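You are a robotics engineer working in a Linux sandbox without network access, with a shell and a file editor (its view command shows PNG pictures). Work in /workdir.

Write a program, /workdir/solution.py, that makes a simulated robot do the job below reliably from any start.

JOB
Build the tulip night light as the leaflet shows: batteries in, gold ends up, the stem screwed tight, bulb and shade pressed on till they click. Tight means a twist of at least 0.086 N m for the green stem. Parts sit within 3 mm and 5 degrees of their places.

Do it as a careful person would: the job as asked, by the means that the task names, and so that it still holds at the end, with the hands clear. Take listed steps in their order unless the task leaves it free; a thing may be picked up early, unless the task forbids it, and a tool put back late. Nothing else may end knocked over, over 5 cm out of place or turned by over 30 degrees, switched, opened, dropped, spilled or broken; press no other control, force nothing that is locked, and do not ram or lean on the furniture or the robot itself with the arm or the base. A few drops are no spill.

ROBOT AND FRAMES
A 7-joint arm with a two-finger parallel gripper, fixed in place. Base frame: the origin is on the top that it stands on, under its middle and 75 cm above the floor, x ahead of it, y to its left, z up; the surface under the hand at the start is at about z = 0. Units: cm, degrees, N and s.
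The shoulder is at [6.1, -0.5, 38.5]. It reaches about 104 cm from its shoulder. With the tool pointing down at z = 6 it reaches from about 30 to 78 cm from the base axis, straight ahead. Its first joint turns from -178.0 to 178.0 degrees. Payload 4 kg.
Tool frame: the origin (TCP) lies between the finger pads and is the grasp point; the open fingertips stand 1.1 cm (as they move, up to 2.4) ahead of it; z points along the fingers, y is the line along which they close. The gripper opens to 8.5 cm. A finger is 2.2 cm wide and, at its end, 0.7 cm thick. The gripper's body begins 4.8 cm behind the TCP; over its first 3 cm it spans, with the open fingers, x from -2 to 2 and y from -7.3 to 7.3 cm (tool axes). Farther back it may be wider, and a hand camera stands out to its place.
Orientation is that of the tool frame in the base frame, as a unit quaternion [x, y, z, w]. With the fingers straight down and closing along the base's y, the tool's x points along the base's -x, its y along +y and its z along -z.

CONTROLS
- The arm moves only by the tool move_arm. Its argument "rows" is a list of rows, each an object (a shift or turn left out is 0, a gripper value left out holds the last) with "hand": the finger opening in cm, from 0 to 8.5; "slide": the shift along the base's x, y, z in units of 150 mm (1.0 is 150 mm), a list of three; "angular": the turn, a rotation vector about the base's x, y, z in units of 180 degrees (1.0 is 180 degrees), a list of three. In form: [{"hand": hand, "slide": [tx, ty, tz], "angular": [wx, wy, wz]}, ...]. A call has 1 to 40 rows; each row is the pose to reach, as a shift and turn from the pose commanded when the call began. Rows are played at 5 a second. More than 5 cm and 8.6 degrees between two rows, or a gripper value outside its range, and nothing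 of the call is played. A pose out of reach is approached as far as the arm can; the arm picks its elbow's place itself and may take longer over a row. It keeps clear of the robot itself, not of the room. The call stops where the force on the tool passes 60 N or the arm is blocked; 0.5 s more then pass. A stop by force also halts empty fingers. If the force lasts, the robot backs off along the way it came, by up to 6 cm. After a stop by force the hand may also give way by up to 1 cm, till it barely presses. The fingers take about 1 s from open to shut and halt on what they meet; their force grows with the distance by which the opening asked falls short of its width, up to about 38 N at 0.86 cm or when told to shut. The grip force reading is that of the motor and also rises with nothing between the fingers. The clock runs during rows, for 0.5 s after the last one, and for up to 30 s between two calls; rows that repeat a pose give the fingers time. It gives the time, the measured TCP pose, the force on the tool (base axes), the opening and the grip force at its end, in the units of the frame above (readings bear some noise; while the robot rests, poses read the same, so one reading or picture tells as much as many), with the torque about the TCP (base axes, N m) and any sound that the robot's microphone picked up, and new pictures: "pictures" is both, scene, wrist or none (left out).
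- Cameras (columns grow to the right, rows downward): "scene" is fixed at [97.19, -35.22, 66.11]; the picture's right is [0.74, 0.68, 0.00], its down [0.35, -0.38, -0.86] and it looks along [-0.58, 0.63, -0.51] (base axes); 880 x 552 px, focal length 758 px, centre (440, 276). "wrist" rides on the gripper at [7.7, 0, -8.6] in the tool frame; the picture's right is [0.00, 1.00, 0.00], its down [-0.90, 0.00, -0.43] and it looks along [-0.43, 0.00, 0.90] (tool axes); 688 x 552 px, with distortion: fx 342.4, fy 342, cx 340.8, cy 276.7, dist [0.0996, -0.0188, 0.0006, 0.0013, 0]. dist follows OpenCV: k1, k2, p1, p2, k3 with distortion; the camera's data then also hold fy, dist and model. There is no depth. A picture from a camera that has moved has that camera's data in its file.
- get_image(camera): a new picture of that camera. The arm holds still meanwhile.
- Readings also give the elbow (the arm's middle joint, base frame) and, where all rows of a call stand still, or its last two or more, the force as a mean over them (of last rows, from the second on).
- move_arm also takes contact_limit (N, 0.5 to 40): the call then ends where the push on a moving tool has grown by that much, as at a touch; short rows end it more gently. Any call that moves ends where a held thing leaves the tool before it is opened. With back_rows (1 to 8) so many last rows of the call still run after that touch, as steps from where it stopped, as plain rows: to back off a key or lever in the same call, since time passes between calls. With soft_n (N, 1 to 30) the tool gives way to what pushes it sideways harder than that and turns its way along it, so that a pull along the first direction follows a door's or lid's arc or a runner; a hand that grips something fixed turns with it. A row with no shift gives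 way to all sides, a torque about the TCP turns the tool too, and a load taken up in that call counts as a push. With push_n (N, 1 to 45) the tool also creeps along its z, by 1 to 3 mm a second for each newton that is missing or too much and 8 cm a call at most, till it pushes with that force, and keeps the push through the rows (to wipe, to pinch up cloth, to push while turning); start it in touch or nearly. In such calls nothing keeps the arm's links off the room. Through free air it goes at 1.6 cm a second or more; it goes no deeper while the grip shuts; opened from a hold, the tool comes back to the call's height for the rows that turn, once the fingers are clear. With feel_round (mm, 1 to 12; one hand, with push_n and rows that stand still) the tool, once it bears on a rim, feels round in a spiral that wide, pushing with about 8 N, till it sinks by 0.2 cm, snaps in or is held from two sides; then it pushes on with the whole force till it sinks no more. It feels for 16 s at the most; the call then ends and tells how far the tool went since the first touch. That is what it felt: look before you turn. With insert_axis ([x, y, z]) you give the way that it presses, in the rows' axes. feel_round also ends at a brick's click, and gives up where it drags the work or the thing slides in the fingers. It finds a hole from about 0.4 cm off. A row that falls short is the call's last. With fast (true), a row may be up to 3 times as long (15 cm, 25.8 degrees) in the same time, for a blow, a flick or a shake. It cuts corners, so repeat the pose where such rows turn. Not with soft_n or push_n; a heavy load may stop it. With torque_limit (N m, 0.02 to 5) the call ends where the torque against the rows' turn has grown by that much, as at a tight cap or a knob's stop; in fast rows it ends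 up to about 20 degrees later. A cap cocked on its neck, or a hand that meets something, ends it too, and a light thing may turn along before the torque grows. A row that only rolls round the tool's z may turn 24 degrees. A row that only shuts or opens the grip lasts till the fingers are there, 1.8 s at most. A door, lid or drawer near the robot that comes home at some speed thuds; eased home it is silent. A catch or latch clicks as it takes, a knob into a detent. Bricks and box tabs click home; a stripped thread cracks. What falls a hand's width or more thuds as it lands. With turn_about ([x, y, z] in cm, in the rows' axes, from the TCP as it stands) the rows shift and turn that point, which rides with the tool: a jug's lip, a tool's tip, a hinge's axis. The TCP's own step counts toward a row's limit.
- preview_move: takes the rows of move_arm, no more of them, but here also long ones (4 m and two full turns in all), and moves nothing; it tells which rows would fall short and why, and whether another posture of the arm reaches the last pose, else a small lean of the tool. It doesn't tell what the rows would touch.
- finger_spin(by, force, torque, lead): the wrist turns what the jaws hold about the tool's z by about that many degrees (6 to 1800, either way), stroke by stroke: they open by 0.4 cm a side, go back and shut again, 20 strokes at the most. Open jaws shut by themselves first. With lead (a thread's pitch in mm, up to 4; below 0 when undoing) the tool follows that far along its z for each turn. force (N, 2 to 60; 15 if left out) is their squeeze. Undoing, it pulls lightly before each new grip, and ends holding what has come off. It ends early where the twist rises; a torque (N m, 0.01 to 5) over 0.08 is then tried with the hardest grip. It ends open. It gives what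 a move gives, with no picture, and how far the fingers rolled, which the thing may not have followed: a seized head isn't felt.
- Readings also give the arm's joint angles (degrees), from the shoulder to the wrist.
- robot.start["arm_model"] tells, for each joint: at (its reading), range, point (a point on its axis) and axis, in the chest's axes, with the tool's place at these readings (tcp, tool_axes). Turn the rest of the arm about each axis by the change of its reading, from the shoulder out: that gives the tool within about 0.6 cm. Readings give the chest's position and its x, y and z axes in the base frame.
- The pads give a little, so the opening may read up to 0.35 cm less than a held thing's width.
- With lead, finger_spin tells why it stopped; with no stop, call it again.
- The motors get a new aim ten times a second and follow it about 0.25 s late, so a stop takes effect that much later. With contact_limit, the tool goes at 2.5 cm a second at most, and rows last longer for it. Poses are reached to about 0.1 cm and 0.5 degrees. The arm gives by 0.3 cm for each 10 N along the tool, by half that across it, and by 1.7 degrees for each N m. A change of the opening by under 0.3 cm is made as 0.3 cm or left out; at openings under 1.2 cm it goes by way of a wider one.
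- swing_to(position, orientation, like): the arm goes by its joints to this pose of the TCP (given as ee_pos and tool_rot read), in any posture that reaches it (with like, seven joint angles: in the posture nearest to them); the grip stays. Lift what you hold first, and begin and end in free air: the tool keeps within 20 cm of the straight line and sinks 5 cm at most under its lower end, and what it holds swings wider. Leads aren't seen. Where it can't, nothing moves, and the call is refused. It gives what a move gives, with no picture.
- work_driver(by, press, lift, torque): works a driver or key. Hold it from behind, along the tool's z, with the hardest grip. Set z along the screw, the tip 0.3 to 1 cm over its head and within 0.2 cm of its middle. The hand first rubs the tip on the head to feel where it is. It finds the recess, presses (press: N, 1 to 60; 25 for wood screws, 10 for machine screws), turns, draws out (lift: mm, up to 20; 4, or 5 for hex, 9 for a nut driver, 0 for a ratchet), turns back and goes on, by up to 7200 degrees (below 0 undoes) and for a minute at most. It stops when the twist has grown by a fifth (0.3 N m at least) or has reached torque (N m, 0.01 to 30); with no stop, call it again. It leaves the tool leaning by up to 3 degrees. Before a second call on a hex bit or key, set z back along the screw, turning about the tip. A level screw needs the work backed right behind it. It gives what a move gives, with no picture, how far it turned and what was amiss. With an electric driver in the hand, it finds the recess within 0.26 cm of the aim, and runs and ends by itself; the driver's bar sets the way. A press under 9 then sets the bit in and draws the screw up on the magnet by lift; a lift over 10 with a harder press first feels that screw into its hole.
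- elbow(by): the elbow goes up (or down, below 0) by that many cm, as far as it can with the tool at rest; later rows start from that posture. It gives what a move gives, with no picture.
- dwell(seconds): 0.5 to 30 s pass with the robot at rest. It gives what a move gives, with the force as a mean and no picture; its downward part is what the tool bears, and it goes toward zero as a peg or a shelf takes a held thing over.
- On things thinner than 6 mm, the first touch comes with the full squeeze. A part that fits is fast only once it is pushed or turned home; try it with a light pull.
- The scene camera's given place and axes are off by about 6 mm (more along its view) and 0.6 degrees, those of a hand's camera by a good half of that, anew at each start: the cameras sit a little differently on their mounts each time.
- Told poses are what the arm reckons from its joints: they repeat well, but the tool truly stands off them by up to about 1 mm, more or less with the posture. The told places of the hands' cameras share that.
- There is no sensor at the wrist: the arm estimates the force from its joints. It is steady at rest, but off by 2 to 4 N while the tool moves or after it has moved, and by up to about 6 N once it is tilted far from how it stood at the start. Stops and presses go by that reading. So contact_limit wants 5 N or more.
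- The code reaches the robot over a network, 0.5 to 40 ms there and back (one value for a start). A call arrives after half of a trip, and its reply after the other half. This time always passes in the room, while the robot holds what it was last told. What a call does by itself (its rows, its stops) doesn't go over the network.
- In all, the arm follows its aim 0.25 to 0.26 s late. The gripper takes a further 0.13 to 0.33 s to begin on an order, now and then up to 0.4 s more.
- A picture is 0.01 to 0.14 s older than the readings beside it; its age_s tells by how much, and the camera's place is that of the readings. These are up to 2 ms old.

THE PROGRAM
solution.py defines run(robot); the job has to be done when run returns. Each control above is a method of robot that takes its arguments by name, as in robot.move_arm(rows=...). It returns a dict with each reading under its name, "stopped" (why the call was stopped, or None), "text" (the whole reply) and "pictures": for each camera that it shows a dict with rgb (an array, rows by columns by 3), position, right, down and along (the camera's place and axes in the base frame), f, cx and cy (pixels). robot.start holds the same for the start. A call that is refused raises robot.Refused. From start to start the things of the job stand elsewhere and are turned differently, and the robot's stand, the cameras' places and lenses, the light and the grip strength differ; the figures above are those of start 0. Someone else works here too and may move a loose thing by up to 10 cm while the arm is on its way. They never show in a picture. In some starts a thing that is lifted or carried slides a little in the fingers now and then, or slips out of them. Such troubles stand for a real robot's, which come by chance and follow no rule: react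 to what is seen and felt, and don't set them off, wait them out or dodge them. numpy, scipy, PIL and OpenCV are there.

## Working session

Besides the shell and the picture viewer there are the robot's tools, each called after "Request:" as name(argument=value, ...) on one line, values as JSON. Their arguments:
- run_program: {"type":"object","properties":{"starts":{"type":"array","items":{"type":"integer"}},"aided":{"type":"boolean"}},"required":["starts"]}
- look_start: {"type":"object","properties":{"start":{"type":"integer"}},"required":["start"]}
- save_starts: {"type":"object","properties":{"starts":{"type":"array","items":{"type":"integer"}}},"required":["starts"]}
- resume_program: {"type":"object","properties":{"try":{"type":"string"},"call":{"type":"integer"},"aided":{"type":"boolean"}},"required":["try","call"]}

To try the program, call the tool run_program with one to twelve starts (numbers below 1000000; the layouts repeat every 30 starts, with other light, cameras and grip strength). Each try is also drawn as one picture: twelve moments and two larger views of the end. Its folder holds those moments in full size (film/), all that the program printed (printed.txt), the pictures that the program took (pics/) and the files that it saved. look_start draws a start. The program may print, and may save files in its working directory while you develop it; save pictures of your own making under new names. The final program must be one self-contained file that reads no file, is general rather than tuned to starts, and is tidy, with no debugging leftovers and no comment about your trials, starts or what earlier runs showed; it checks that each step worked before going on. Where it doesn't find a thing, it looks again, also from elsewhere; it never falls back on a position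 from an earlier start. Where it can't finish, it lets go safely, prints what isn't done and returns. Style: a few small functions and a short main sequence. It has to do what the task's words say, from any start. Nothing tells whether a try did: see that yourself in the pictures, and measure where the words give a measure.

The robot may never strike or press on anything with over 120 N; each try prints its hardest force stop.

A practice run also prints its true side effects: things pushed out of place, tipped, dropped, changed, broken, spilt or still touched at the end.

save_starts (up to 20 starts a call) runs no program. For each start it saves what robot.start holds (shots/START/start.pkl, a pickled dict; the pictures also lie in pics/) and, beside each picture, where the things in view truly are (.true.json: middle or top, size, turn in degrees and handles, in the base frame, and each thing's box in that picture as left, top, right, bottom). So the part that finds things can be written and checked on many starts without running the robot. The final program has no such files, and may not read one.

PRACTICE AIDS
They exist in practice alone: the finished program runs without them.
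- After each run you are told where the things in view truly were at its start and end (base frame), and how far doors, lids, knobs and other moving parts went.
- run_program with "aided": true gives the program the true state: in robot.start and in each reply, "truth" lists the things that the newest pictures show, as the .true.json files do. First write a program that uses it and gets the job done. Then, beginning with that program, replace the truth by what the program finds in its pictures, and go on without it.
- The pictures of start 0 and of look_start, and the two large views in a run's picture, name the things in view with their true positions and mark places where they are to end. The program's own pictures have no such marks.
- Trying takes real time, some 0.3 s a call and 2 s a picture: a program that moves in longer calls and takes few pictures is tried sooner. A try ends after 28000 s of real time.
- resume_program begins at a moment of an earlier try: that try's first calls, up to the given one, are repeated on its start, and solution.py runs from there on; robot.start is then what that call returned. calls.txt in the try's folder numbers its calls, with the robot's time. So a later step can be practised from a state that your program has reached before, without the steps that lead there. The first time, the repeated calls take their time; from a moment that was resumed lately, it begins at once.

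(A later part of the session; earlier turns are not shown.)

View /workdir/runs/032_start749/film.png

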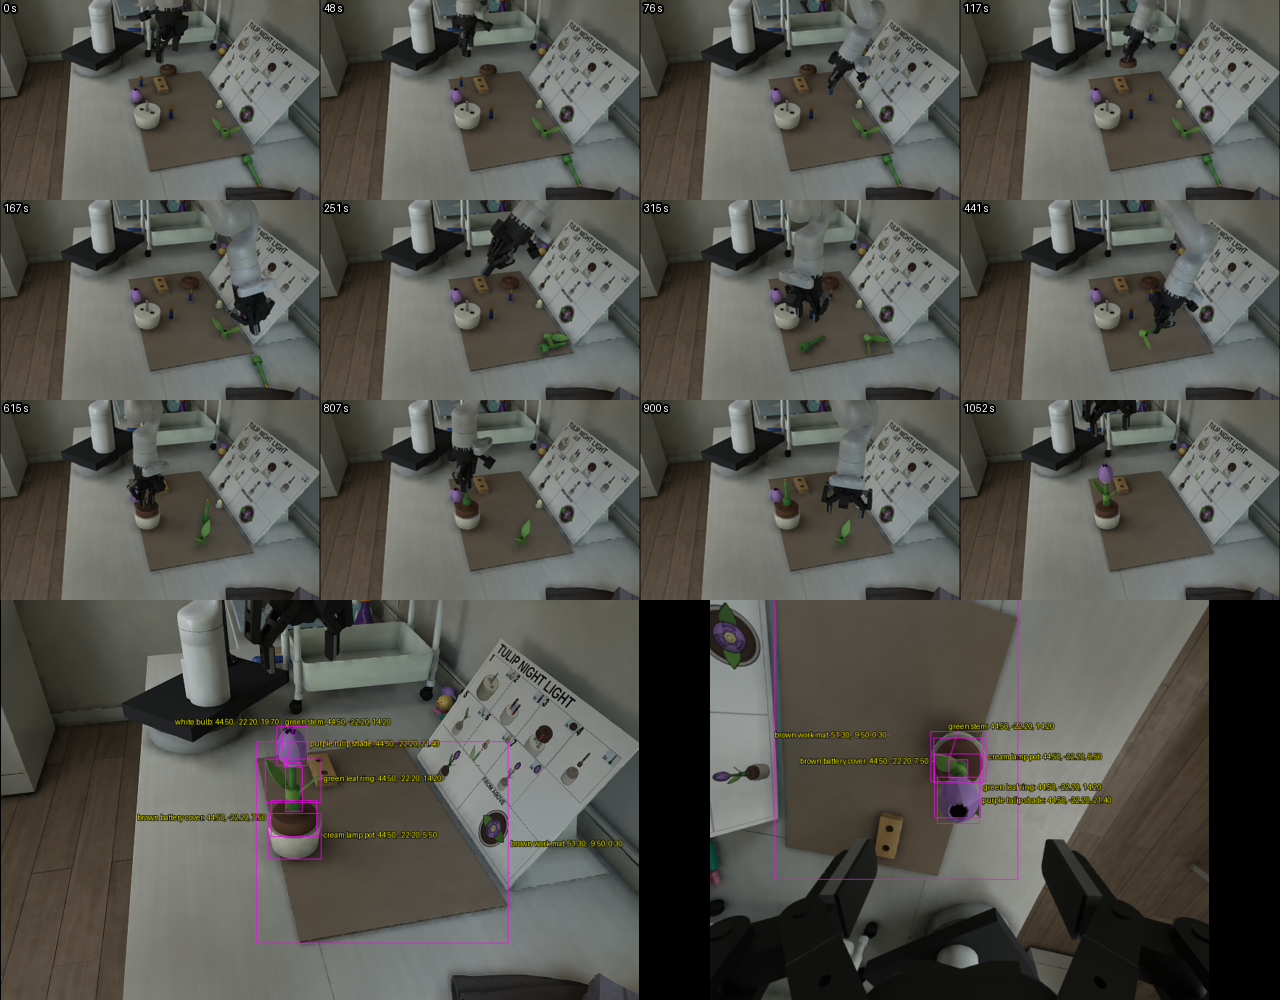

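Request:
run_program(starts=[810,811,812,814,815,817,819,820,821,822,825,828], aided=false)

```text
start 810: the program ran to its end; ended at 664 s after 266 calls; force stops 0; side effects: none; picture: runs/033_start810/film.png
truly, at the start (base frame, cm): cream lamp pot middle [48.6, 27.1, 5.5], turned 172.0 degrees; blue battery middle [15.3, 33.9, 2.5], turned -42.0 degrees; blue battery middle [62.4, 27.7, 3.1], turned -103.0 degrees; brown battery cover middle [27.0, 38.5, 2.3], turned -27.0 degrees; green leaf ring middle [36.3, 14.7, 3.8], turned 6.0 degrees; green stem middle [50.8, 38.1, 5.6], turned 37.0 degrees; white bulb middle [60.0, 36.2, 2.1], turned 171.0 degrees; purple tulip shade middle [70.5, 43.6, 3.3], turned -76.0 degrees; battery stand middle [31.0, 25.5, 1.5], turned 0.0 degrees; brown work mat middle [48.0, 29.5, 0.3], turned 0.0 degrees; night light leaflet middle [50.0, 57.5, 13.3], turned 0.0 degrees
truly, at the end (base frame, cm): cream lamp pot middle [48.6, 27.1, 5.5], turned 172.0 degrees; brown battery cover middle [48.6, 27.1, 7.5], turned -33.0 degrees; green leaf ring middle [48.6, 27.2, 14.2], turned -9.0 degrees; green stem middle [48.6, 27.1, 14.2], turned 56.0 degrees; purple tulip shade middle [48.6, 27.1, 21.4], turned -69.0 degrees; brown work mat middle [48.0, 29.5, 0.3], turned 0.0 degrees; night light leaflet middle [50.0, 57.5, 13.3], turned 0.0 degrees; battery stand middle [31.0, 25.5, 1.5], turned 0.0 degrees
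truly, parts that move: trolley castor turns from 0 (shut) to 360 (open) degrees: 0 at the start, 0 to 0 on the way, 0 at the end; trolley wheel turns from 0 (shut) to 360 (open) degrees: 0 at the start, 0 to 0 on the way, 0 at the end; trolley castor turns from 0 (shut) to 360 (open) degrees: 0 at the start, 0 to 0 on the way, 0 at the end; trolley castor turns from 0 (shut) to 360 (open) degrees: 0 at the start, 0 to 0 on the way, 0 at the end; trolley wheel turns from 0 (shut) to 360 (open) degrees: 0 at the start, 0 to 0 on the way, 0 at the end; trolley castor turns from 0 (shut) to 360 (open) degrees: 0 at the start, 0 to 0 on the way, 0 at the end; trolley wheel turns from 0 (shut) to 360 (open) degrees: 0 at the start, 0 to 0 on the way, 0 at the end; trolley wheel turns from 0 (shut) to 360 (open) degrees: 0 at the start, 0 to 0 on the way, 0 at the end
The night light is built.

start 811: the program ran to its end; ended at 654 s after 267 calls; force stops 0; side effects: none; picture: runs/033_start811/film.png
truly, at the start (base frame, cm): cream lamp pot middle [46.3, -23.2, 5.5], turned -49.0 degrees; blue battery middle [53.9, 1.2, 3.1], turned -32.0 degrees; blue battery middle [50.1, -3.6, 3.1], turned 147.0 degrees; brown battery cover middle [41.6, 12.4, 2.3], turned -157.0 degrees; green leaf ring middle [73.0, -35.2, 3.2], turned 115.0 degrees; green stem middle [52.6, -33.4, 5.6], turned -46.0 degrees; white bulb middle [65.3, -13.5, 2.1], turned -149.0 degrees; purple tulip shade middle [37.5, -17.7, 3.3], turned -83.0 degrees; brown work mat middle [52.8, -13.2, 0.3], turned -44.0 degrees; night light leaflet middle [76.6, 5.9, 13.3], turned -45.0 degrees; battery stand middle [37.8, -4.2, 1.5], turned -44.0 degrees
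truly, at the end (base frame, cm): cream lamp pot middle [46.5, -23.2, 5.5], turned -49.0 degrees; brown battery cover middle [46.5, -23.2, 7.5], turned 166.0 degrees; green leaf ring middle [46.5, -23.2, 14.2], turned 128.0 degrees; green stem middle [46.5, -23.2, 14.2], turned -22.0 degrees; white bulb middle [46.5, -23.2, 19.7], turned 178.0 degrees; purple tulip shade middle [46.5, -23.2, 21.4], turned -23.0 degrees; brown work mat middle [52.8, -13.2, 0.3], turned -44.0 degrees; battery stand middle [37.8, -4.2, 1.5], turned -44.0 degrees
truly, parts that move: trolley castor turns from 0 (shut) to 360 (open) degrees: 0 at the start, 0 to 0 on the way, 0 at the end; trolley wheel turns from 0 (shut) to 360 (open) degrees: 0 at the start, 0 to 0 on the way, 0 at the end; trolley castor turns from 0 (shut) to 360 (open) degrees: 0 at the start, 0 to 0 on the way, 0 at the end; trolley castor turns from 0 (shut) to 360 (open) degrees: 0 at the start, 0 to 0 on the way, 0 at the end; trolley wheel turns from 0 (shut) to 360 (open) degrees: 0 at the start, 0 to 0 on the way, 0 at the end; trolley wheel turns from 0 (shut) to 360 (open) degrees: 0 at the start, 0 to 0 on the way, 0 at the end
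The night light is built.

start 812: the program ran to its end; ended at 655 s after 266 calls; force stops 0; side effects: none; picture: runs/033_start812/film.png
truly, at the start (base frame, cm): cream lamp pot middle [63.0, 30.5, 5.5], turned 72.0 degrees; blue battery middle [49.5, 25.0, 3.1], turned -8.0 degrees; blue battery middle [44.7, 38.1, 3.1], turned -151.0 degrees; brown battery cover middle [25.9, 39.7, 2.3], turned 131.0 degrees; green leaf ring middle [39.3, 16.5, 3.8], turned -40.0 degrees; green stem middle [41.9, 26.6, 5.6], turned 39.0 degrees; white bulb middle [74.0, 40.5, 2.1], turned 157.0 degrees; purple tulip shade middle [51.8, 13.8, 3.3], turned 47.0 degrees; battery stand middle [32.6, 24.7, 1.5], turned 0.0 degrees; night light leaflet middle [49.3, 57.5, 13.3], turned 1.0 degrees; brown work mat middle [49.6, 28.8, 0.3], turned 0.0 degrees; cream trolley middle [-7.5, 43.8, 38.2], turned 0.0 degrees; toy panda middle [16.5, 64.0, 5.0], turned 0.0 degrees
truly, at the end (base frame, cm): cream lamp pot middle [63.0, 30.5, 5.5], turned 72.0 degrees; brown battery cover middle [62.9, 30.4, 7.5], turned 112.0 degrees; green leaf ring middle [63.0, 30.5, 14.2], turned 71.0 degrees; green stem middle [63.0, 30.5, 14.2], turned 65.0 degrees; white bulb middle [63.0, 30.5, 19.7], turned 115.0 degrees; purple tulip shade middle [63.0, 30.5, 21.4], turned 73.0 degrees; brown work mat middle [49.6, 28.8, 0.3], turned 0.0 degrees
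truly, parts that move: trolley castor turns from 0 (shut) to 360 (open) degrees: 0 at the start, 0 to 0 on the way, 0 at the end; trolley wheel turns from 0 (shut) to 360 (open) degrees: 0 at the start, 0 to 0 on the way, 0 at the end; trolley wheel turns from 0 (shut) to 360 (open) degrees: 0 at the start, 0 to 0 on the way, 0 at the end; trolley wheel turns from 0 (shut) to 360 (open) degrees: 0 at the start, 0 to 0 on the way, 0 at the end
The night light is built.

start 814: the program ran to its end; ended at 734 s after 293 calls; force stops 0; side effects: none; picture: runs/033_start814/film.png
truly, at the start (base frame, cm): cream lamp pot middle [50.8, -29.7, 5.5], turned 114.0 degrees; blue battery middle [68.6, -19.6, 3.1], turned 97.0 degrees; blue battery middle [48.9, -17.8, 3.1], turned 175.0 degrees; brown battery cover middle [43.2, -1.4, 2.3], turned -101.0 degrees; green leaf ring middle [58.7, -11.0, 3.8], turned 136.0 degrees; green stem middle [86.3, -38.6, 5.0], turned -133.0 degrees; white bulb middle [48.0, -12.0, 2.1], turned -43.0 degrees; purple tulip shade middle [71.4, -36.3, 3.3], turned -61.0 degrees; battery stand middle [39.2, -10.1, 1.5], turned -39.0 degrees; cream trolley middle [32.7, 29.2, 38.2], turned -45.0 degrees; brown work mat middle [54.9, -17.7, 0.3], turned -39.0 degrees; trolley castor middle [26.4, 9.9, 2.8], turned to 0.0 degrees (shut 0.0, open 360.0); trolley wheel middle [26.1, 9.5, 1.5], turned to 0.0 degrees (shut 0.0, open 360.0); night light leaflet middle [83.1, -1.8, 13.3], turned -45.0 degrees; toy panda middle [64.0, 26.5, 5.0], turned -45.0 degrees
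truly, at the end (base frame, cm): cream lamp pot middle [50.8, -30.0, 5.5], turned 114.0 degrees; brown battery cover middle [50.9, -30.0, 7.5], turned -152.0 degrees; green leaf ring middle [50.8, -29.9, 14.2], turned 113.0 degrees; green stem middle [50.8, -30.0, 14.2], turned -31.0 degrees; purple tulip shade middle [50.8, -30.0, 21.4], turned -98.0 degrees; brown work mat middle [54.9, -17.7, 0.3], turned -39.0 degrees
truly, parts that move: trolley castor turns from 0 (shut) to 360 (open) degrees: 0 at the start, 0 to 0 on the way, 0 at the end; trolley wheel turns from 0 (shut) to 360 (open) degrees: 0 at the start, 0 to 0 on the way, 0 at the end; trolley wheel turns from 0 (shut) to 360 (open) degrees: 0 at the start, 0 to 0 on the way, 0 at the end; trolley wheel turns from 0 (shut) to 360 (open) degrees: 0 at the start, 0 to 0 on the way, 0 at the end
The night light is built.

start 815: the program ran to its end; ended at 649 s after 267 calls; force stops 0; side effects: none; picture: runs/033_start815/film.png
truly, at the start (base frame, cm): cream lamp pot middle [32.3, -12.3, 5.5], turned 152.0 degrees; blue battery middle [49.4, -18.6, 3.1], turned -38.0 degrees; blue battery middle [63.4, -6.1, 3.1], turned 35.0 degrees; brown battery cover middle [43.1, 4.7, 2.3], turned 177.0 degrees; green leaf ring middle [46.1, -11.5, 3.8], turned 133.0 degrees; green stem middle [41.4, -22.0, 5.6], turned -61.0 degrees; white bulb middle [56.9, -11.0, 2.1], turned -76.0 degrees; purple tulip shade middle [66.7, -20.7, 3.3], turned 99.0 degrees; brown work mat middle [48.9, -10.1, 0.3], turned -45.0 degrees; night light leaflet middle [70.3, 11.0, 13.3], turned -46.0 degrees; battery stand middle [34.1, -0.8, 1.5], turned -45.0 degrees
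truly, at the end (base frame, cm): cream lamp pot middle [54.9, -30.3, 5.4], turned 148.0 degrees; brown battery cover middle [55.0, -30.3, 7.5], turned 131.0 degrees; green leaf ring middle [54.8, -30.3, 14.2], turned 151.0 degrees; green stem middle [54.9, -30.3, 14.2], turned -44.0 degrees; white bulb middle [54.9, -30.3, 19.7], turned -120.0 degrees; purple tulip shade middle [54.9, -30.3, 21.4], turned 70.0 degrees
truly, parts that move: trolley castor turns from 0 (shut) to 360 (open) degrees: 0 at the start, 0 to 0 on the way, 0 at the end; trolley wheel turns from 0 (shut) to 360 (open) degrees: 0 at the start, 0 to 0 on the way, 0 at the end
The night light is built.

start 817: the program ran to its end; ended at 711 s after 290 calls; force stops 0; side effects: none; picture: runs/033_start817/film.png
truly, at the start (base frame, cm): cream lamp pot middle [67.5, -15.1, 5.5], turned 26.0 degrees; blue battery middle [36.4, -10.6, 3.1], turned -25.0 degrees; blue battery middle [39.6, -20.0, 3.1], turned -65.0 degrees; brown battery cover middle [52.7, 0.6, 2.3], turned -106.0 degrees; green leaf ring middle [55.4, -30.8, 3.8], turned -105.0 degrees; green stem middle [63.1, -25.3, 5.6], turned 77.0 degrees; white bulb middle [55.1, -20.9, 2.1], turned 169.0 degrees; purple tulip shade middle [70.7, -34.3, 3.3], turned 62.0 degrees; battery stand middle [45.6, -12.4, 1.5], turned -43.0 degrees; brown work mat middle [60.7, -21.1, 0.3], turned -43.0 degrees; night light leaflet middle [83.7, -0.7, 13.3], turned -45.0 degrees; cream trolley middle [32.7, 29.2, 38.2], turned -45.0 degrees; trolley castor middle [26.4, 9.9, 2.8], turned to 0.0 degrees (shut 0.0, open 360.0); trolley wheel middle [26.1, 9.5, 1.5], turned to 0.0 degrees (shut 0.0, open 360.0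); toy panda middle [64.0, 26.5, 5.0], turned -45.0 degrees
truly, at the end (base frame, cm): cream lamp pot middle [67.5, -15.1, 5.5], turned 26.0 degrees; brown battery cover middle [67.4, -15.0, 7.5], turned -139.0 degrees; green leaf ring middle [67.4, -15.1, 14.2], turned 24.0 degrees; green stem middle [67.5, -15.1, 14.2], turned 77.0 degrees; purple tulip shade middle [67.5, -15.1, 21.4], turned 151.0 degrees; night light leaflet middle [83.7, -0.7, 13.3], turned -45.0 degrees; brown work mat middle [60.7, -21.1, 0.3], turned -43.0 degrees; battery stand middle [45.6, -12.4, 1.5], turned -43.0 degrees
truly, parts that move: trolley castor turns from 0 (shut) to 360 (open) degrees: 0 at the start, 0 to 0 on the way, 0 at the end; trolley wheel turns from 0 (shut) to 360 (open) degrees: 0 at the start, 0 to 0 on the way, 0 at the end; trolley castor turns from 0 (shut) to 360 (open) degrees: 0 at the start, 0 to 0 on the way, 0 at the end; trolley wheel turns from 0 (shut) to 360 (open) degrees: 0 at the start, 0 to 0 on the way, 0 at the end; trolley castor turns from 0 (shut) to 360 (open) degrees: 0 at the start, 0 to 0 on the way, 0 at the end; trolley wheel turns from 0 (shut) to 360 (open) degrees: 0 at the start, 0 to 0 on the way, 0 at the end
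The night light is built.

start 819: the program ran to its end; ended at 764 s after 320 calls; force stops 0; side effects: none; picture: runs/033_start819/film.png
truly, at the start (base frame, cm): cream lamp pot middle [29.0, -7.3, 5.5], turned -66.0 degrees; blue battery middle [56.6, -4.9, 3.1], turned -22.0 degrees; blue battery middle [61.0, 2.2, 3.1], turned -95.0 degrees; brown battery cover middle [48.9, -7.1, 2.3], turned 31.0 degrees; green leaf ring middle [67.9, -12.4, 3.8], turned 71.0 degrees; green stem middle [40.4, 4.0, 5.6], turned -129.0 degrees; white bulb middle [49.9, -30.3, 2.1], turned 6.0 degrees; purple tulip shade middle [77.6, -25.8, 2.7], turned -170.0 degrees; battery stand middle [36.4, -0.3, 1.5], turned -45.0 degrees; cream trolley middle [22.1, 39.8, 38.2], turned -45.0 degrees; toy panda middle [53.4, 37.1, 5.0], turned -45.0 degrees; trolley castor middle [15.8, 20.5, 2.8], turned to 0.0 degrees (shut 0.0, open 360.0); trolley wheel middle [15.5, 20.2, 1.5], turned to 0.0 degrees (shut 0.0, open 360.0); brown work mat middle [51.3, -9.5, 0.3], turned -45.0 degrees; green toy stand middle [52.9, 36.7, 0.9], turned -42.0 degrees; yellow toy chick middle [47.5, 40.5, 2.5], turned -35.0 degrees
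truly, at the end (base frame, cm): cream lamp pot middle [46.8, -20.6, 5.4], turned -68.0 degrees; brown battery cover middle [46.8, -20.7, 7.5], turned 39.0 degrees; green leaf ring middle [46.8, -20.7, 14.2], turned 112.0 degrees; green stem middle [46.8, -20.6, 14.2], turned -120.0 degrees; purple tulip shade middle [46.8, -20.6, 21.4], turned 168.0 degrees; brown work mat middle [51.3, -9.5, 0.3], turned -45.0 degrees
truly, parts that move: trolley castor turns from 0 (shut) to 360 (open) degrees: 0 at the start, 0 to 0 on the way, 0 at the end; trolley wheel turns from 0 (shut) to 360 (open) degrees: 0 at the start, 0 to 0 on the way, 0 at the end
the arm stopped on its way: stopped in row 4: the held thing left the tool; the commanded pose is now the measured one
the pot slipped out of the fingers
The night light is built.

start 820: the program ran to its end; ended at 694 s after 288 calls; force stops 0; side effects: none; picture: runs/033_start820/film.png
truly, at the start (base frame, cm): cream lamp pot middle [56.2, -34.7, 5.5], turned 54.0 degrees; blue battery middle [46.8, -27.4, 3.1], turned -28.0 degrees; blue battery middle [45.7, -6.0, 3.1], turned 103.0 degrees; brown battery cover middle [50.8, 0.3, 2.3], turned -149.0 degrees; green leaf ring middle [63.2, -13.9, 3.8], turned -173.0 degrees; green stem middle [64.6, -39.5, 5.6], turned -139.0 degrees; white bulb middle [60.1, -25.4, 2.1], turned -112.0 degrees; purple tulip shade middle [78.4, -30.1, 3.3], turned 52.0 degrees; cream trolley middle [29.2, 32.8, 38.2], turned -45.0 degrees; battery stand middle [45.9, -12.5, 1.5], turned -44.0 degrees; trolley castor middle [22.9, 13.4, 2.8], turned to 0.0 degrees (shut 0.0, open 360.0); trolley wheel middle [22.6, 13.1, 1.5], turned to 0.0 degrees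 (shut 0.0, open 360.0); night light leaflet middle [81.4, 1.2, 13.3], turned -46.0 degrees; brown work mat middle [60.8, -21.5, 0.3], turned -44.0 degrees; toy panda middle [60.4, 30.1, 5.0], turned -45.0 degrees
truly, at the end (base frame, cm): cream lamp pot middle [56.2, -34.5, 5.5], turned 54.0 degrees; brown battery cover middle [56.2, -34.5, 7.5], turned 175.0 degrees; green leaf ring middle [56.3, -34.6, 14.2], turned -124.0 degrees; green stem middle [56.2, -34.5, 14.2], turned -98.0 degrees; white bulb middle [56.2, -34.5, 19.7], turned 161.0 degrees; purple tulip shade middle [56.2, -34.5, 21.4], turned 106.0 degrees; brown work mat middle [60.8, -21.5, 0.3], turned -44.0 degrees; battery stand middle [45.9, -12.4, 1.5], turned -44.0 degrees
truly, parts that move: trolley castor turns from 0 (shut) to 360 (open) degrees: 0 at the start, 0 to 0 on the way, 0 at the end; trolley wheel turns from 0 (shut) to 360 (open) degrees: 0 at the start, 0 to 0 on the way, 0 at the end
The night light is built.

start 821: the program ran to its end; ended at 714 s after 292 calls; force stops 0; side effects: none; picture: runs/033_start821/film.png
truly, at the start (base frame, cm): cream lamp pot middle [48.0, 27.8, 5.5], turned 20.0 degrees; blue battery middle [39.1, 40.2, 3.1], turned 144.0 degrees; blue battery middle [51.7, 14.6, 3.1], turned 41.0 degrees; brown battery cover middle [27.1, 17.2, 2.3], turned 92.0 degrees; green leaf ring middle [67.1, 40.1, 3.8], turned 97.0 degrees; green stem middle [78.5, 39.3, 5.0], turned -105.0 degrees; white bulb middle [61.3, 14.3, 2.1], turned 90.0 degrees; purple tulip shade middle [70.9, 25.2, 3.3], turned -128.0 degrees; battery stand middle [31.0, 25.5, 1.5], turned 0.0 degrees; brown work mat middle [48.0, 29.5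, 0.3], turned 0.0 degrees; night light leaflet middle [50.0, 57.5, 13.3], turned 0.0 degrees; toy panda middle [16.5, 64.0, 5.0], turned 0.0 degrees; trolley castor middle [1.7, 25.7, 2.8], turned to 0.0 degrees (shut 0.0, open 360.0); cream trolley middle [-7.5, 43.8, 38.2], turned 0.0 degrees; trolley wheel middle [1.7, 25.2, 1.5], turned to 0.0 degrees (shut 0.0, open 360.0); green toy stand middle [16.5, 63.4, 0.9], turned 3.0 degrees
truly, at the end (base frame, cm): cream lamp pot middle [48.0, 27.9, 5.5], turned 19.0 degrees; brown battery cover middle [48.0, 27.9, 7.5], turned 81.0 degrees; green leaf ring middle [48.0, 28.0, 14.2], turned 21.0 degrees; green stem middle [48.0, 27.9, 14.2], turned -128.0 degrees; white bulb middle [48.0, 27.9, 19.7], turned 124.0 degrees; purple tulip shade middle [48.0, 27.9, 21.4], turned -169.0 degrees; brown work mat middle [48.0, 29.5, 0.3], turned 0.0 degrees; night light leaflet middle [50.0, 57.5, 13.3], turned 0.0 degrees; battery stand middle [31.0, 25.5, 1.5], turned 0.0 degrees
truly, parts that move: trolley castor turns from 0 (shut) to 360 (open) degrees: 0 at the start, 0 to 0 on the way, 0 at the end; trolley wheel turns from 0 (shut) to 360 (open) degrees: 0 at the start, 0 to 0 on the way, 0 at the end
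The night light is built.

start 822: the program ran to its end; ended at 594 s after 241 calls; force stops 0; side effects: none; picture: runs/033_start822/film.png
truly, at the start (base frame, cm): cream lamp pot middle [40.1, -20.4, 5.5], turned 151.0 degrees; blue battery middle [44.5, -28.5, 3.1], turned 60.0 degrees; blue battery middle [49.0, -23.9, 3.1], turned -138.0 degrees; brown battery cover middle [59.7, -3.3, 2.3], turned -47.0 degrees; green leaf ring middle [69.1, -34.0, 3.8], turned -133.0 degrees; green stem middle [52.8, -21.5, 5.6], turned -162.0 degrees; white bulb middle [58.6, -16.8, 2.1], turned -152.0 degrees; purple tulip shade middle [66.2, -22.0, 3.3], turned -47.0 degrees; brown work mat middle [52.8, -13.9, 0.3], turned -43.0 degrees; battery stand middle [37.6, -5.2, 1.5], turned -43.0 degrees
truly, at the end (base frame, cm): cream lamp pot middle [40.2, -20.6, 5.5], turned 150.0 degrees; brown battery cover middle [40.2, -20.6, 7.5], turned -113.0 degrees; green leaf ring middle [40.2, -20.6, 14.2], turned 149.0 degrees; green stem middle [40.2, -20.6, 14.2], turned -112.0 degrees; white bulb middle [40.2, -20.6, 19.7], turned -138.0 degrees; purple tulip shade middle [40.2, -20.6, 21.4], turned -39.0 degrees; brown work mat middle [52.8, -13.9, 0.3], turned -43.0 degrees; battery stand middle [37.6, -5.2, 1.5], turned -43.0 degrees
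truly, parts that move: trolley castor turns from 0 (shut) to 360 (open) degrees: 0 at the start, 0 to 0 on the way, 0 at the end; trolley wheel turns from 0 (shut) to 360 (open) degrees: 0 at the start, 0 to 0 on the way, 0 at the end
The night light is built.

start 825: the program ran to its end; ended at 762 s after 316 calls; force stops 0; side effects: none; picture: runs/033_start825/film.png
truly, at the start (base frame, cm): cream lamp pot middle [58.6, 14.6, 5.5], turned -84.0 degrees; blue battery middle [38.7, 45.5, 3.1], turned 76.0 degrees; blue battery middle [49.5, 36.4, 3.1], turned -10.0 degrees; brown battery cover middle [42.3, 17.6, 2.3], turned 2.0 degrees; green leaf ring middle [57.0, 30.2, 3.8], turned -121.0 degrees; green stem middle [79.1, 36.2, 5.6], turned 124.0 degrees; white bulb middle [62.0, 44.4, 2.1], turned -47.0 degrees; purple tulip shade middle [76.8, 26.7, 3.3], turned 100.0 degrees; battery stand middle [41.0, 25.5, 1.5], turned 0.0 degrees; brown work mat middle [58.0, 29.5, 0.3], turned 0.0 degrees
truly, at the end (base frame, cm): cream lamp pot middle [63.6, 19.0, 5.4], turned -85.0 degrees; brown battery cover middle [63.5, 19.0, 7.5], turned 25.0 degrees; green leaf ring middle [63.5, 19.0, 14.2], turned 92.0 degrees; green stem middle [63.6, 19.0, 14.2], turned 174.0 degrees; white bulb middle [63.6, 19.0, 19.7], turned 62.0 degrees; purple tulip shade middle [63.6, 19.0, 21.4], turned 159.0 degrees; brown work mat middle [58.0, 29.5, 0.3], turned 0.0 degrees; battery stand middle [41.0, 25.5, 1.5], turned 0.0 degrees
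truly, parts that move: trolley castor turns from 0 (shut) to 360 (open) degrees: 0 at the start, 0 to 0 on the way, 0 at the end; trolley wheel turns from 0 (shut) to 360 (open) degrees: 0 at the start, 0 to 0 on the way, 0 at the end; trolley castor turns from 0 (shut) to 360 (open) degrees: 0 at the start, 0 to 0 on the way, 0 at the end; trolley castor turns from 0 (shut) to 360 (open) degrees: 0 at the start, 0 to 0 on the way, 0 at the end
The night light is built.

start 828: the program ran to its end; ended at 802 s after 335 calls; force stops 0; side effects: none; picture: runs/033_start828/film.png
truly, at the start (base frame, cm): cream lamp pot middle [62.4, 12.1, 5.5], turned 72.0 degrees; blue battery middle [44.4, 29.6, 3.1], turned -42.0 degrees; blue battery middle [54.7, 27.4, 3.1], turned -161.0 degrees; brown battery cover middle [38.1, 39.1, 2.3], turned 60.0 degrees; green leaf ring middle [77.2, 17.7, 3.8], turned 113.0 degrees; green stem middle [61.9, 24.9, 5.6], turned -175.0 degrees; white bulb middle [83.9, 22.2, 2.1], turned 54.0 degrees; purple tulip shade middle [68.6, 37.3, 3.3], turned 132.0 degrees; battery stand middle [47.1, 24.8, 1.5], turned 0.0 degrees; brown work mat middle [64.1, 28.9, 0.3], turned 0.0 degrees; trolley castor middle [21.7, 25.7, 2.8], turned to 0.0 degrees (shut 0.0, open 360.0); trolley wheel middle [21.7, 25.2, 1.5], turned to 0.0 degrees (shut 0.0, open 360.0)
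truly, at the end (base frame, cm): cream lamp pot middle [66.8, 18.6, 5.4], turned 71.0 degrees; brown battery cover middle [66.8, 18.6, 7.5], turned 12.0 degrees; green leaf ring middle [66.8, 18.6, 14.2], turned -107.0 degrees; green stem middle [66.8, 18.6, 14.2], turned -106.0 degrees; white bulb middle [66.8, 18.6, 19.7], turned -39.0 degrees; purple tulip shade middle [66.8, 18.6, 21.4], turned 174.0 degrees; brown work mat middle [64.1, 28.9, 0.3], turned 0.0 degrees; battery stand middle [47.1, 24.8, 1.5], turned 0.0 degrees; night light leaflet middle [70.7, 58.1, 13.3], turned 0.0 degrees
truly, parts that move: trolley castor turns from 0 (shut) to 360 (open) degrees: 0 at the start, 0 to 0 on the way, 0 at the end; trolley wheel turns from 0 (shut) to 360 (open) degrees: 0 at the start, 0 to 0 on the way, 0 at the end; trolley castor turns from 0 (shut) to 360 (open) degrees: 0 at the start, 0 to 0 on the way, 0 at the end; trolley castor turns from 0 (shut) to 360 (open) degrees: 0 at the start, 0 to 0 on the way, 0 at the end; trolley wheel turns from 0 (shut) to 360 (open) degrees: 0 at the start, 0 to 0 on the way, 0 at the end; trolley wheel turns from 0 (shut) to 360 (open) degrees: 0 at the start, 0 to 0 on the way, 0 at the end
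The night light is built.
```

View /workdir/runs/033_start819/film.png

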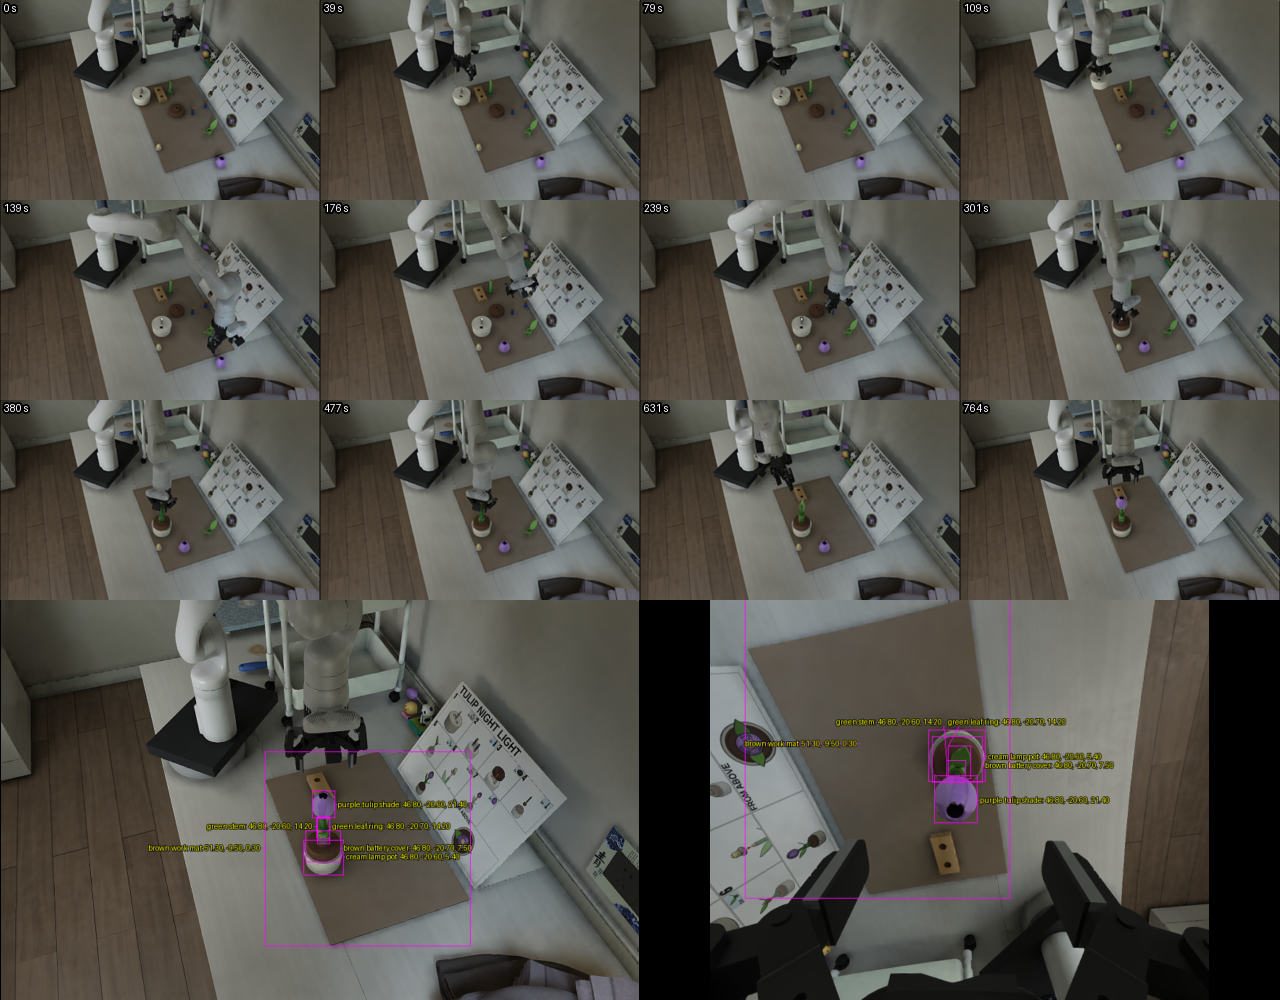

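```bash
cd /workdir && cat src/90_main.py; grep -n -i "pot" src/80_steps.py src/70_handling.py | head -60; grep -n -i -E "thud|left the tool|crack" runs/033_start*/calls.txt runs/032_start*/calls.txt | cut -c1-220 | head -20; head -5 runs/033_start819/calls.txt | cut -c1-250
```

```text
# ---------------------------------------------------------------- the job

MOUNT = (0.3, 0.3, 0.3, 0.4, 0.4, 0.4)  # slack of the hand's camera on its mount


def survey(worker, pot):
    """Find the mat and the things on the table, and learn from the pot how the hand's camera sits."""
    arm, table = worker.arm, worker.table
    places = [moved(table.mat, [x, 0, 0]) for x in (-12, 12)]
    away = np.clip(moved(inverse(table.mat), arm.aim[:3, 3]), (-5, -60, 0), (20, -10, 60))
    clear = arm.raised(pose(moved(table.mat, away), arm.aim[:3, :3]), 33)
    worker.must(arm.line(clear, 4) and arm.swing(worker.viewpoint(places[0], 50, 15)))
    views = [worker.look(), worker.look_at(places[1], 50, 15)]
    worker.locate_mat(views)
    for thing in table.things:
        table.search(thing, views)
    for _ in range(3):
        worker.inspect(pot)
        close = [pot.sights[-1].view]
        for distance, slant in ((24, 20), (30, 35), (24, 25)):
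            close.append(worker.look_at(pot.middle(), distance, slant, close, pot))
        sights = [table.sight(view, pot) for view in close]
        if all(overlap(pot, [sight]) > SEEN for sight in sights):
            break
    else:
        raise Trouble("the pot can't be seen clearly")
    pot.sights = sights[-3:]
    sights += [sight for sight in (table.sight(view, pot) for view in views) if overlap(pot, [sight]) > SEEN + 0.2]
    fit(pot, sights, LOOSE + MOUNT)
    table.refine(pot)
    if tilt(pot.pose) < 1:
        fit(pot, sights, FLAT + MOUNT, reaches=(4, 3, 2))
    table.review(close[-1], pot)


def is_handy(worker, thing):
    """Whether a thing stands upright and in easy reach, and the pot also well on the mat."""
    foot = thing.pose[:3, 3]
    return (tilt(thing.pose) < 12 and awkwardness(worker, thing.kind, foot) < 3
            and (thing.kind != "pot" or worker.table.inside(foot) > 3.5))


def lay_out(worker, thing):
    """Stand a thing up, fetch it nearer or move it onto the mat, as far as that is needed."""
    for _ in range(6):
        try:
            if not worker.held:
                if thing.pose is None or not is_handy(worker, thing):
                    worker.inspect(thing)
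                if is_handy(worker, thing):
                    return
                grab(worker, thing)
                lift(worker)
            set_down(worker)
            worker.inspect(thing)
        except Trouble as trouble:
            print(trouble)
            recover(worker)


def give_up(worker):
    """Let go of what the hand still holds, low over the table."""
    recover(worker)
    try:
        if worker.held:
            lower(worker)
    except Trouble as trouble:
        print(trouble)


def run(robot):
    lamp, parts, left = Thing("pot"), [Thing(step.kind) for step in STEPS], list(STEPS)
    worker = Worker(robot, [lamp, Thing("stand"), *parts])
    try:
        survey(worker, lamp)
        for thing in (lamp, *parts):
            lay_out(worker, thing)
        while left:
            mount(worker, lamp, left[0])
            left.pop(0)
        print("The night light is built.")
    except Trouble as trouble:
        give_up(worker)
        print(f"Stopped because {trouble}. Not mounted: {', '.join(step.kind for step in left)}.")
src/80_steps.py:32:# Heights of the part's foot above the pot's: where it meets the lamp, from where it is in, how far it is lowered
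src/80_steps.py:33:# and where it ends. Then its place across the pot, the colours that it covers, and how it is made fast.
src/80_steps.py:40:    Step("battery", POT_TOP, 3.6, 2.5, 1.9, HOLE_OFFSET, ["blue"], None),
src/80_steps.py:41:    Step("battery", POT_TOP, 3.6, 2.5, 1.9, -HOLE_OFFSET, ["blue"], None),
src/70_handling.py:121:    places = ((-3, 6), (3, 16), (0, 32)) if kind == "pot" else ((0, 4), (0, 11))
src/70_handling.py:125:def spots(worker, thing):
src/70_handling.py:130:        spot = moved(table.mat, [x, y, MAT[2]])
src/70_handling.py:131:        reach, way = norm((spot - worker.arm.shoulder)[:2]), norm((spot - thing.middle())[:2])
src/70_handling.py:132:        if table.inside(spot) > max(radius + 1, 4) and awkwardness(worker, thing.kind, spot) < 1.5:
src/70_handling.py:133:            options.append((((reach - 48) / 14) ** 2 + 12 * ramp(others.query(spot[:2])[0] - radius, 8, 0) ** 2
src/70_handling.py:134:                            + way / (2 if thing.kind == "pot" else 30), spot))
src/70_handling.py:135:    for cost, spot in sorted(options, key=lambda pair: pair[0]):
src/70_handling.py:136:        if all(norm(spot - other) > 2.5 for _, other in chosen):
src/70_handling.py:137:            chosen.append((cost, spot))
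src/70_handling.py:144:    obstacles, opening, places = table.obstacles(thing), worker.width + RELEASE, spots(worker, thing)
src/70_handling.py:160:        for (cost, spot), yaw in itertools.product(places, range(-180, 180, 20)):
src/70_handling.py:161:            motion = shift(spot) @ turn(Z, yaw) @ inverse(middle)
src/70_handling.py:162:            cost += abs(yaw) / (4 if thing.kind == "pot" else 200)
1 3.2 s move_arm
2 10.1 s swing_to
3 16.9 s swing_to
4 16.9 s get_image
5 20.3 s swing_to
```

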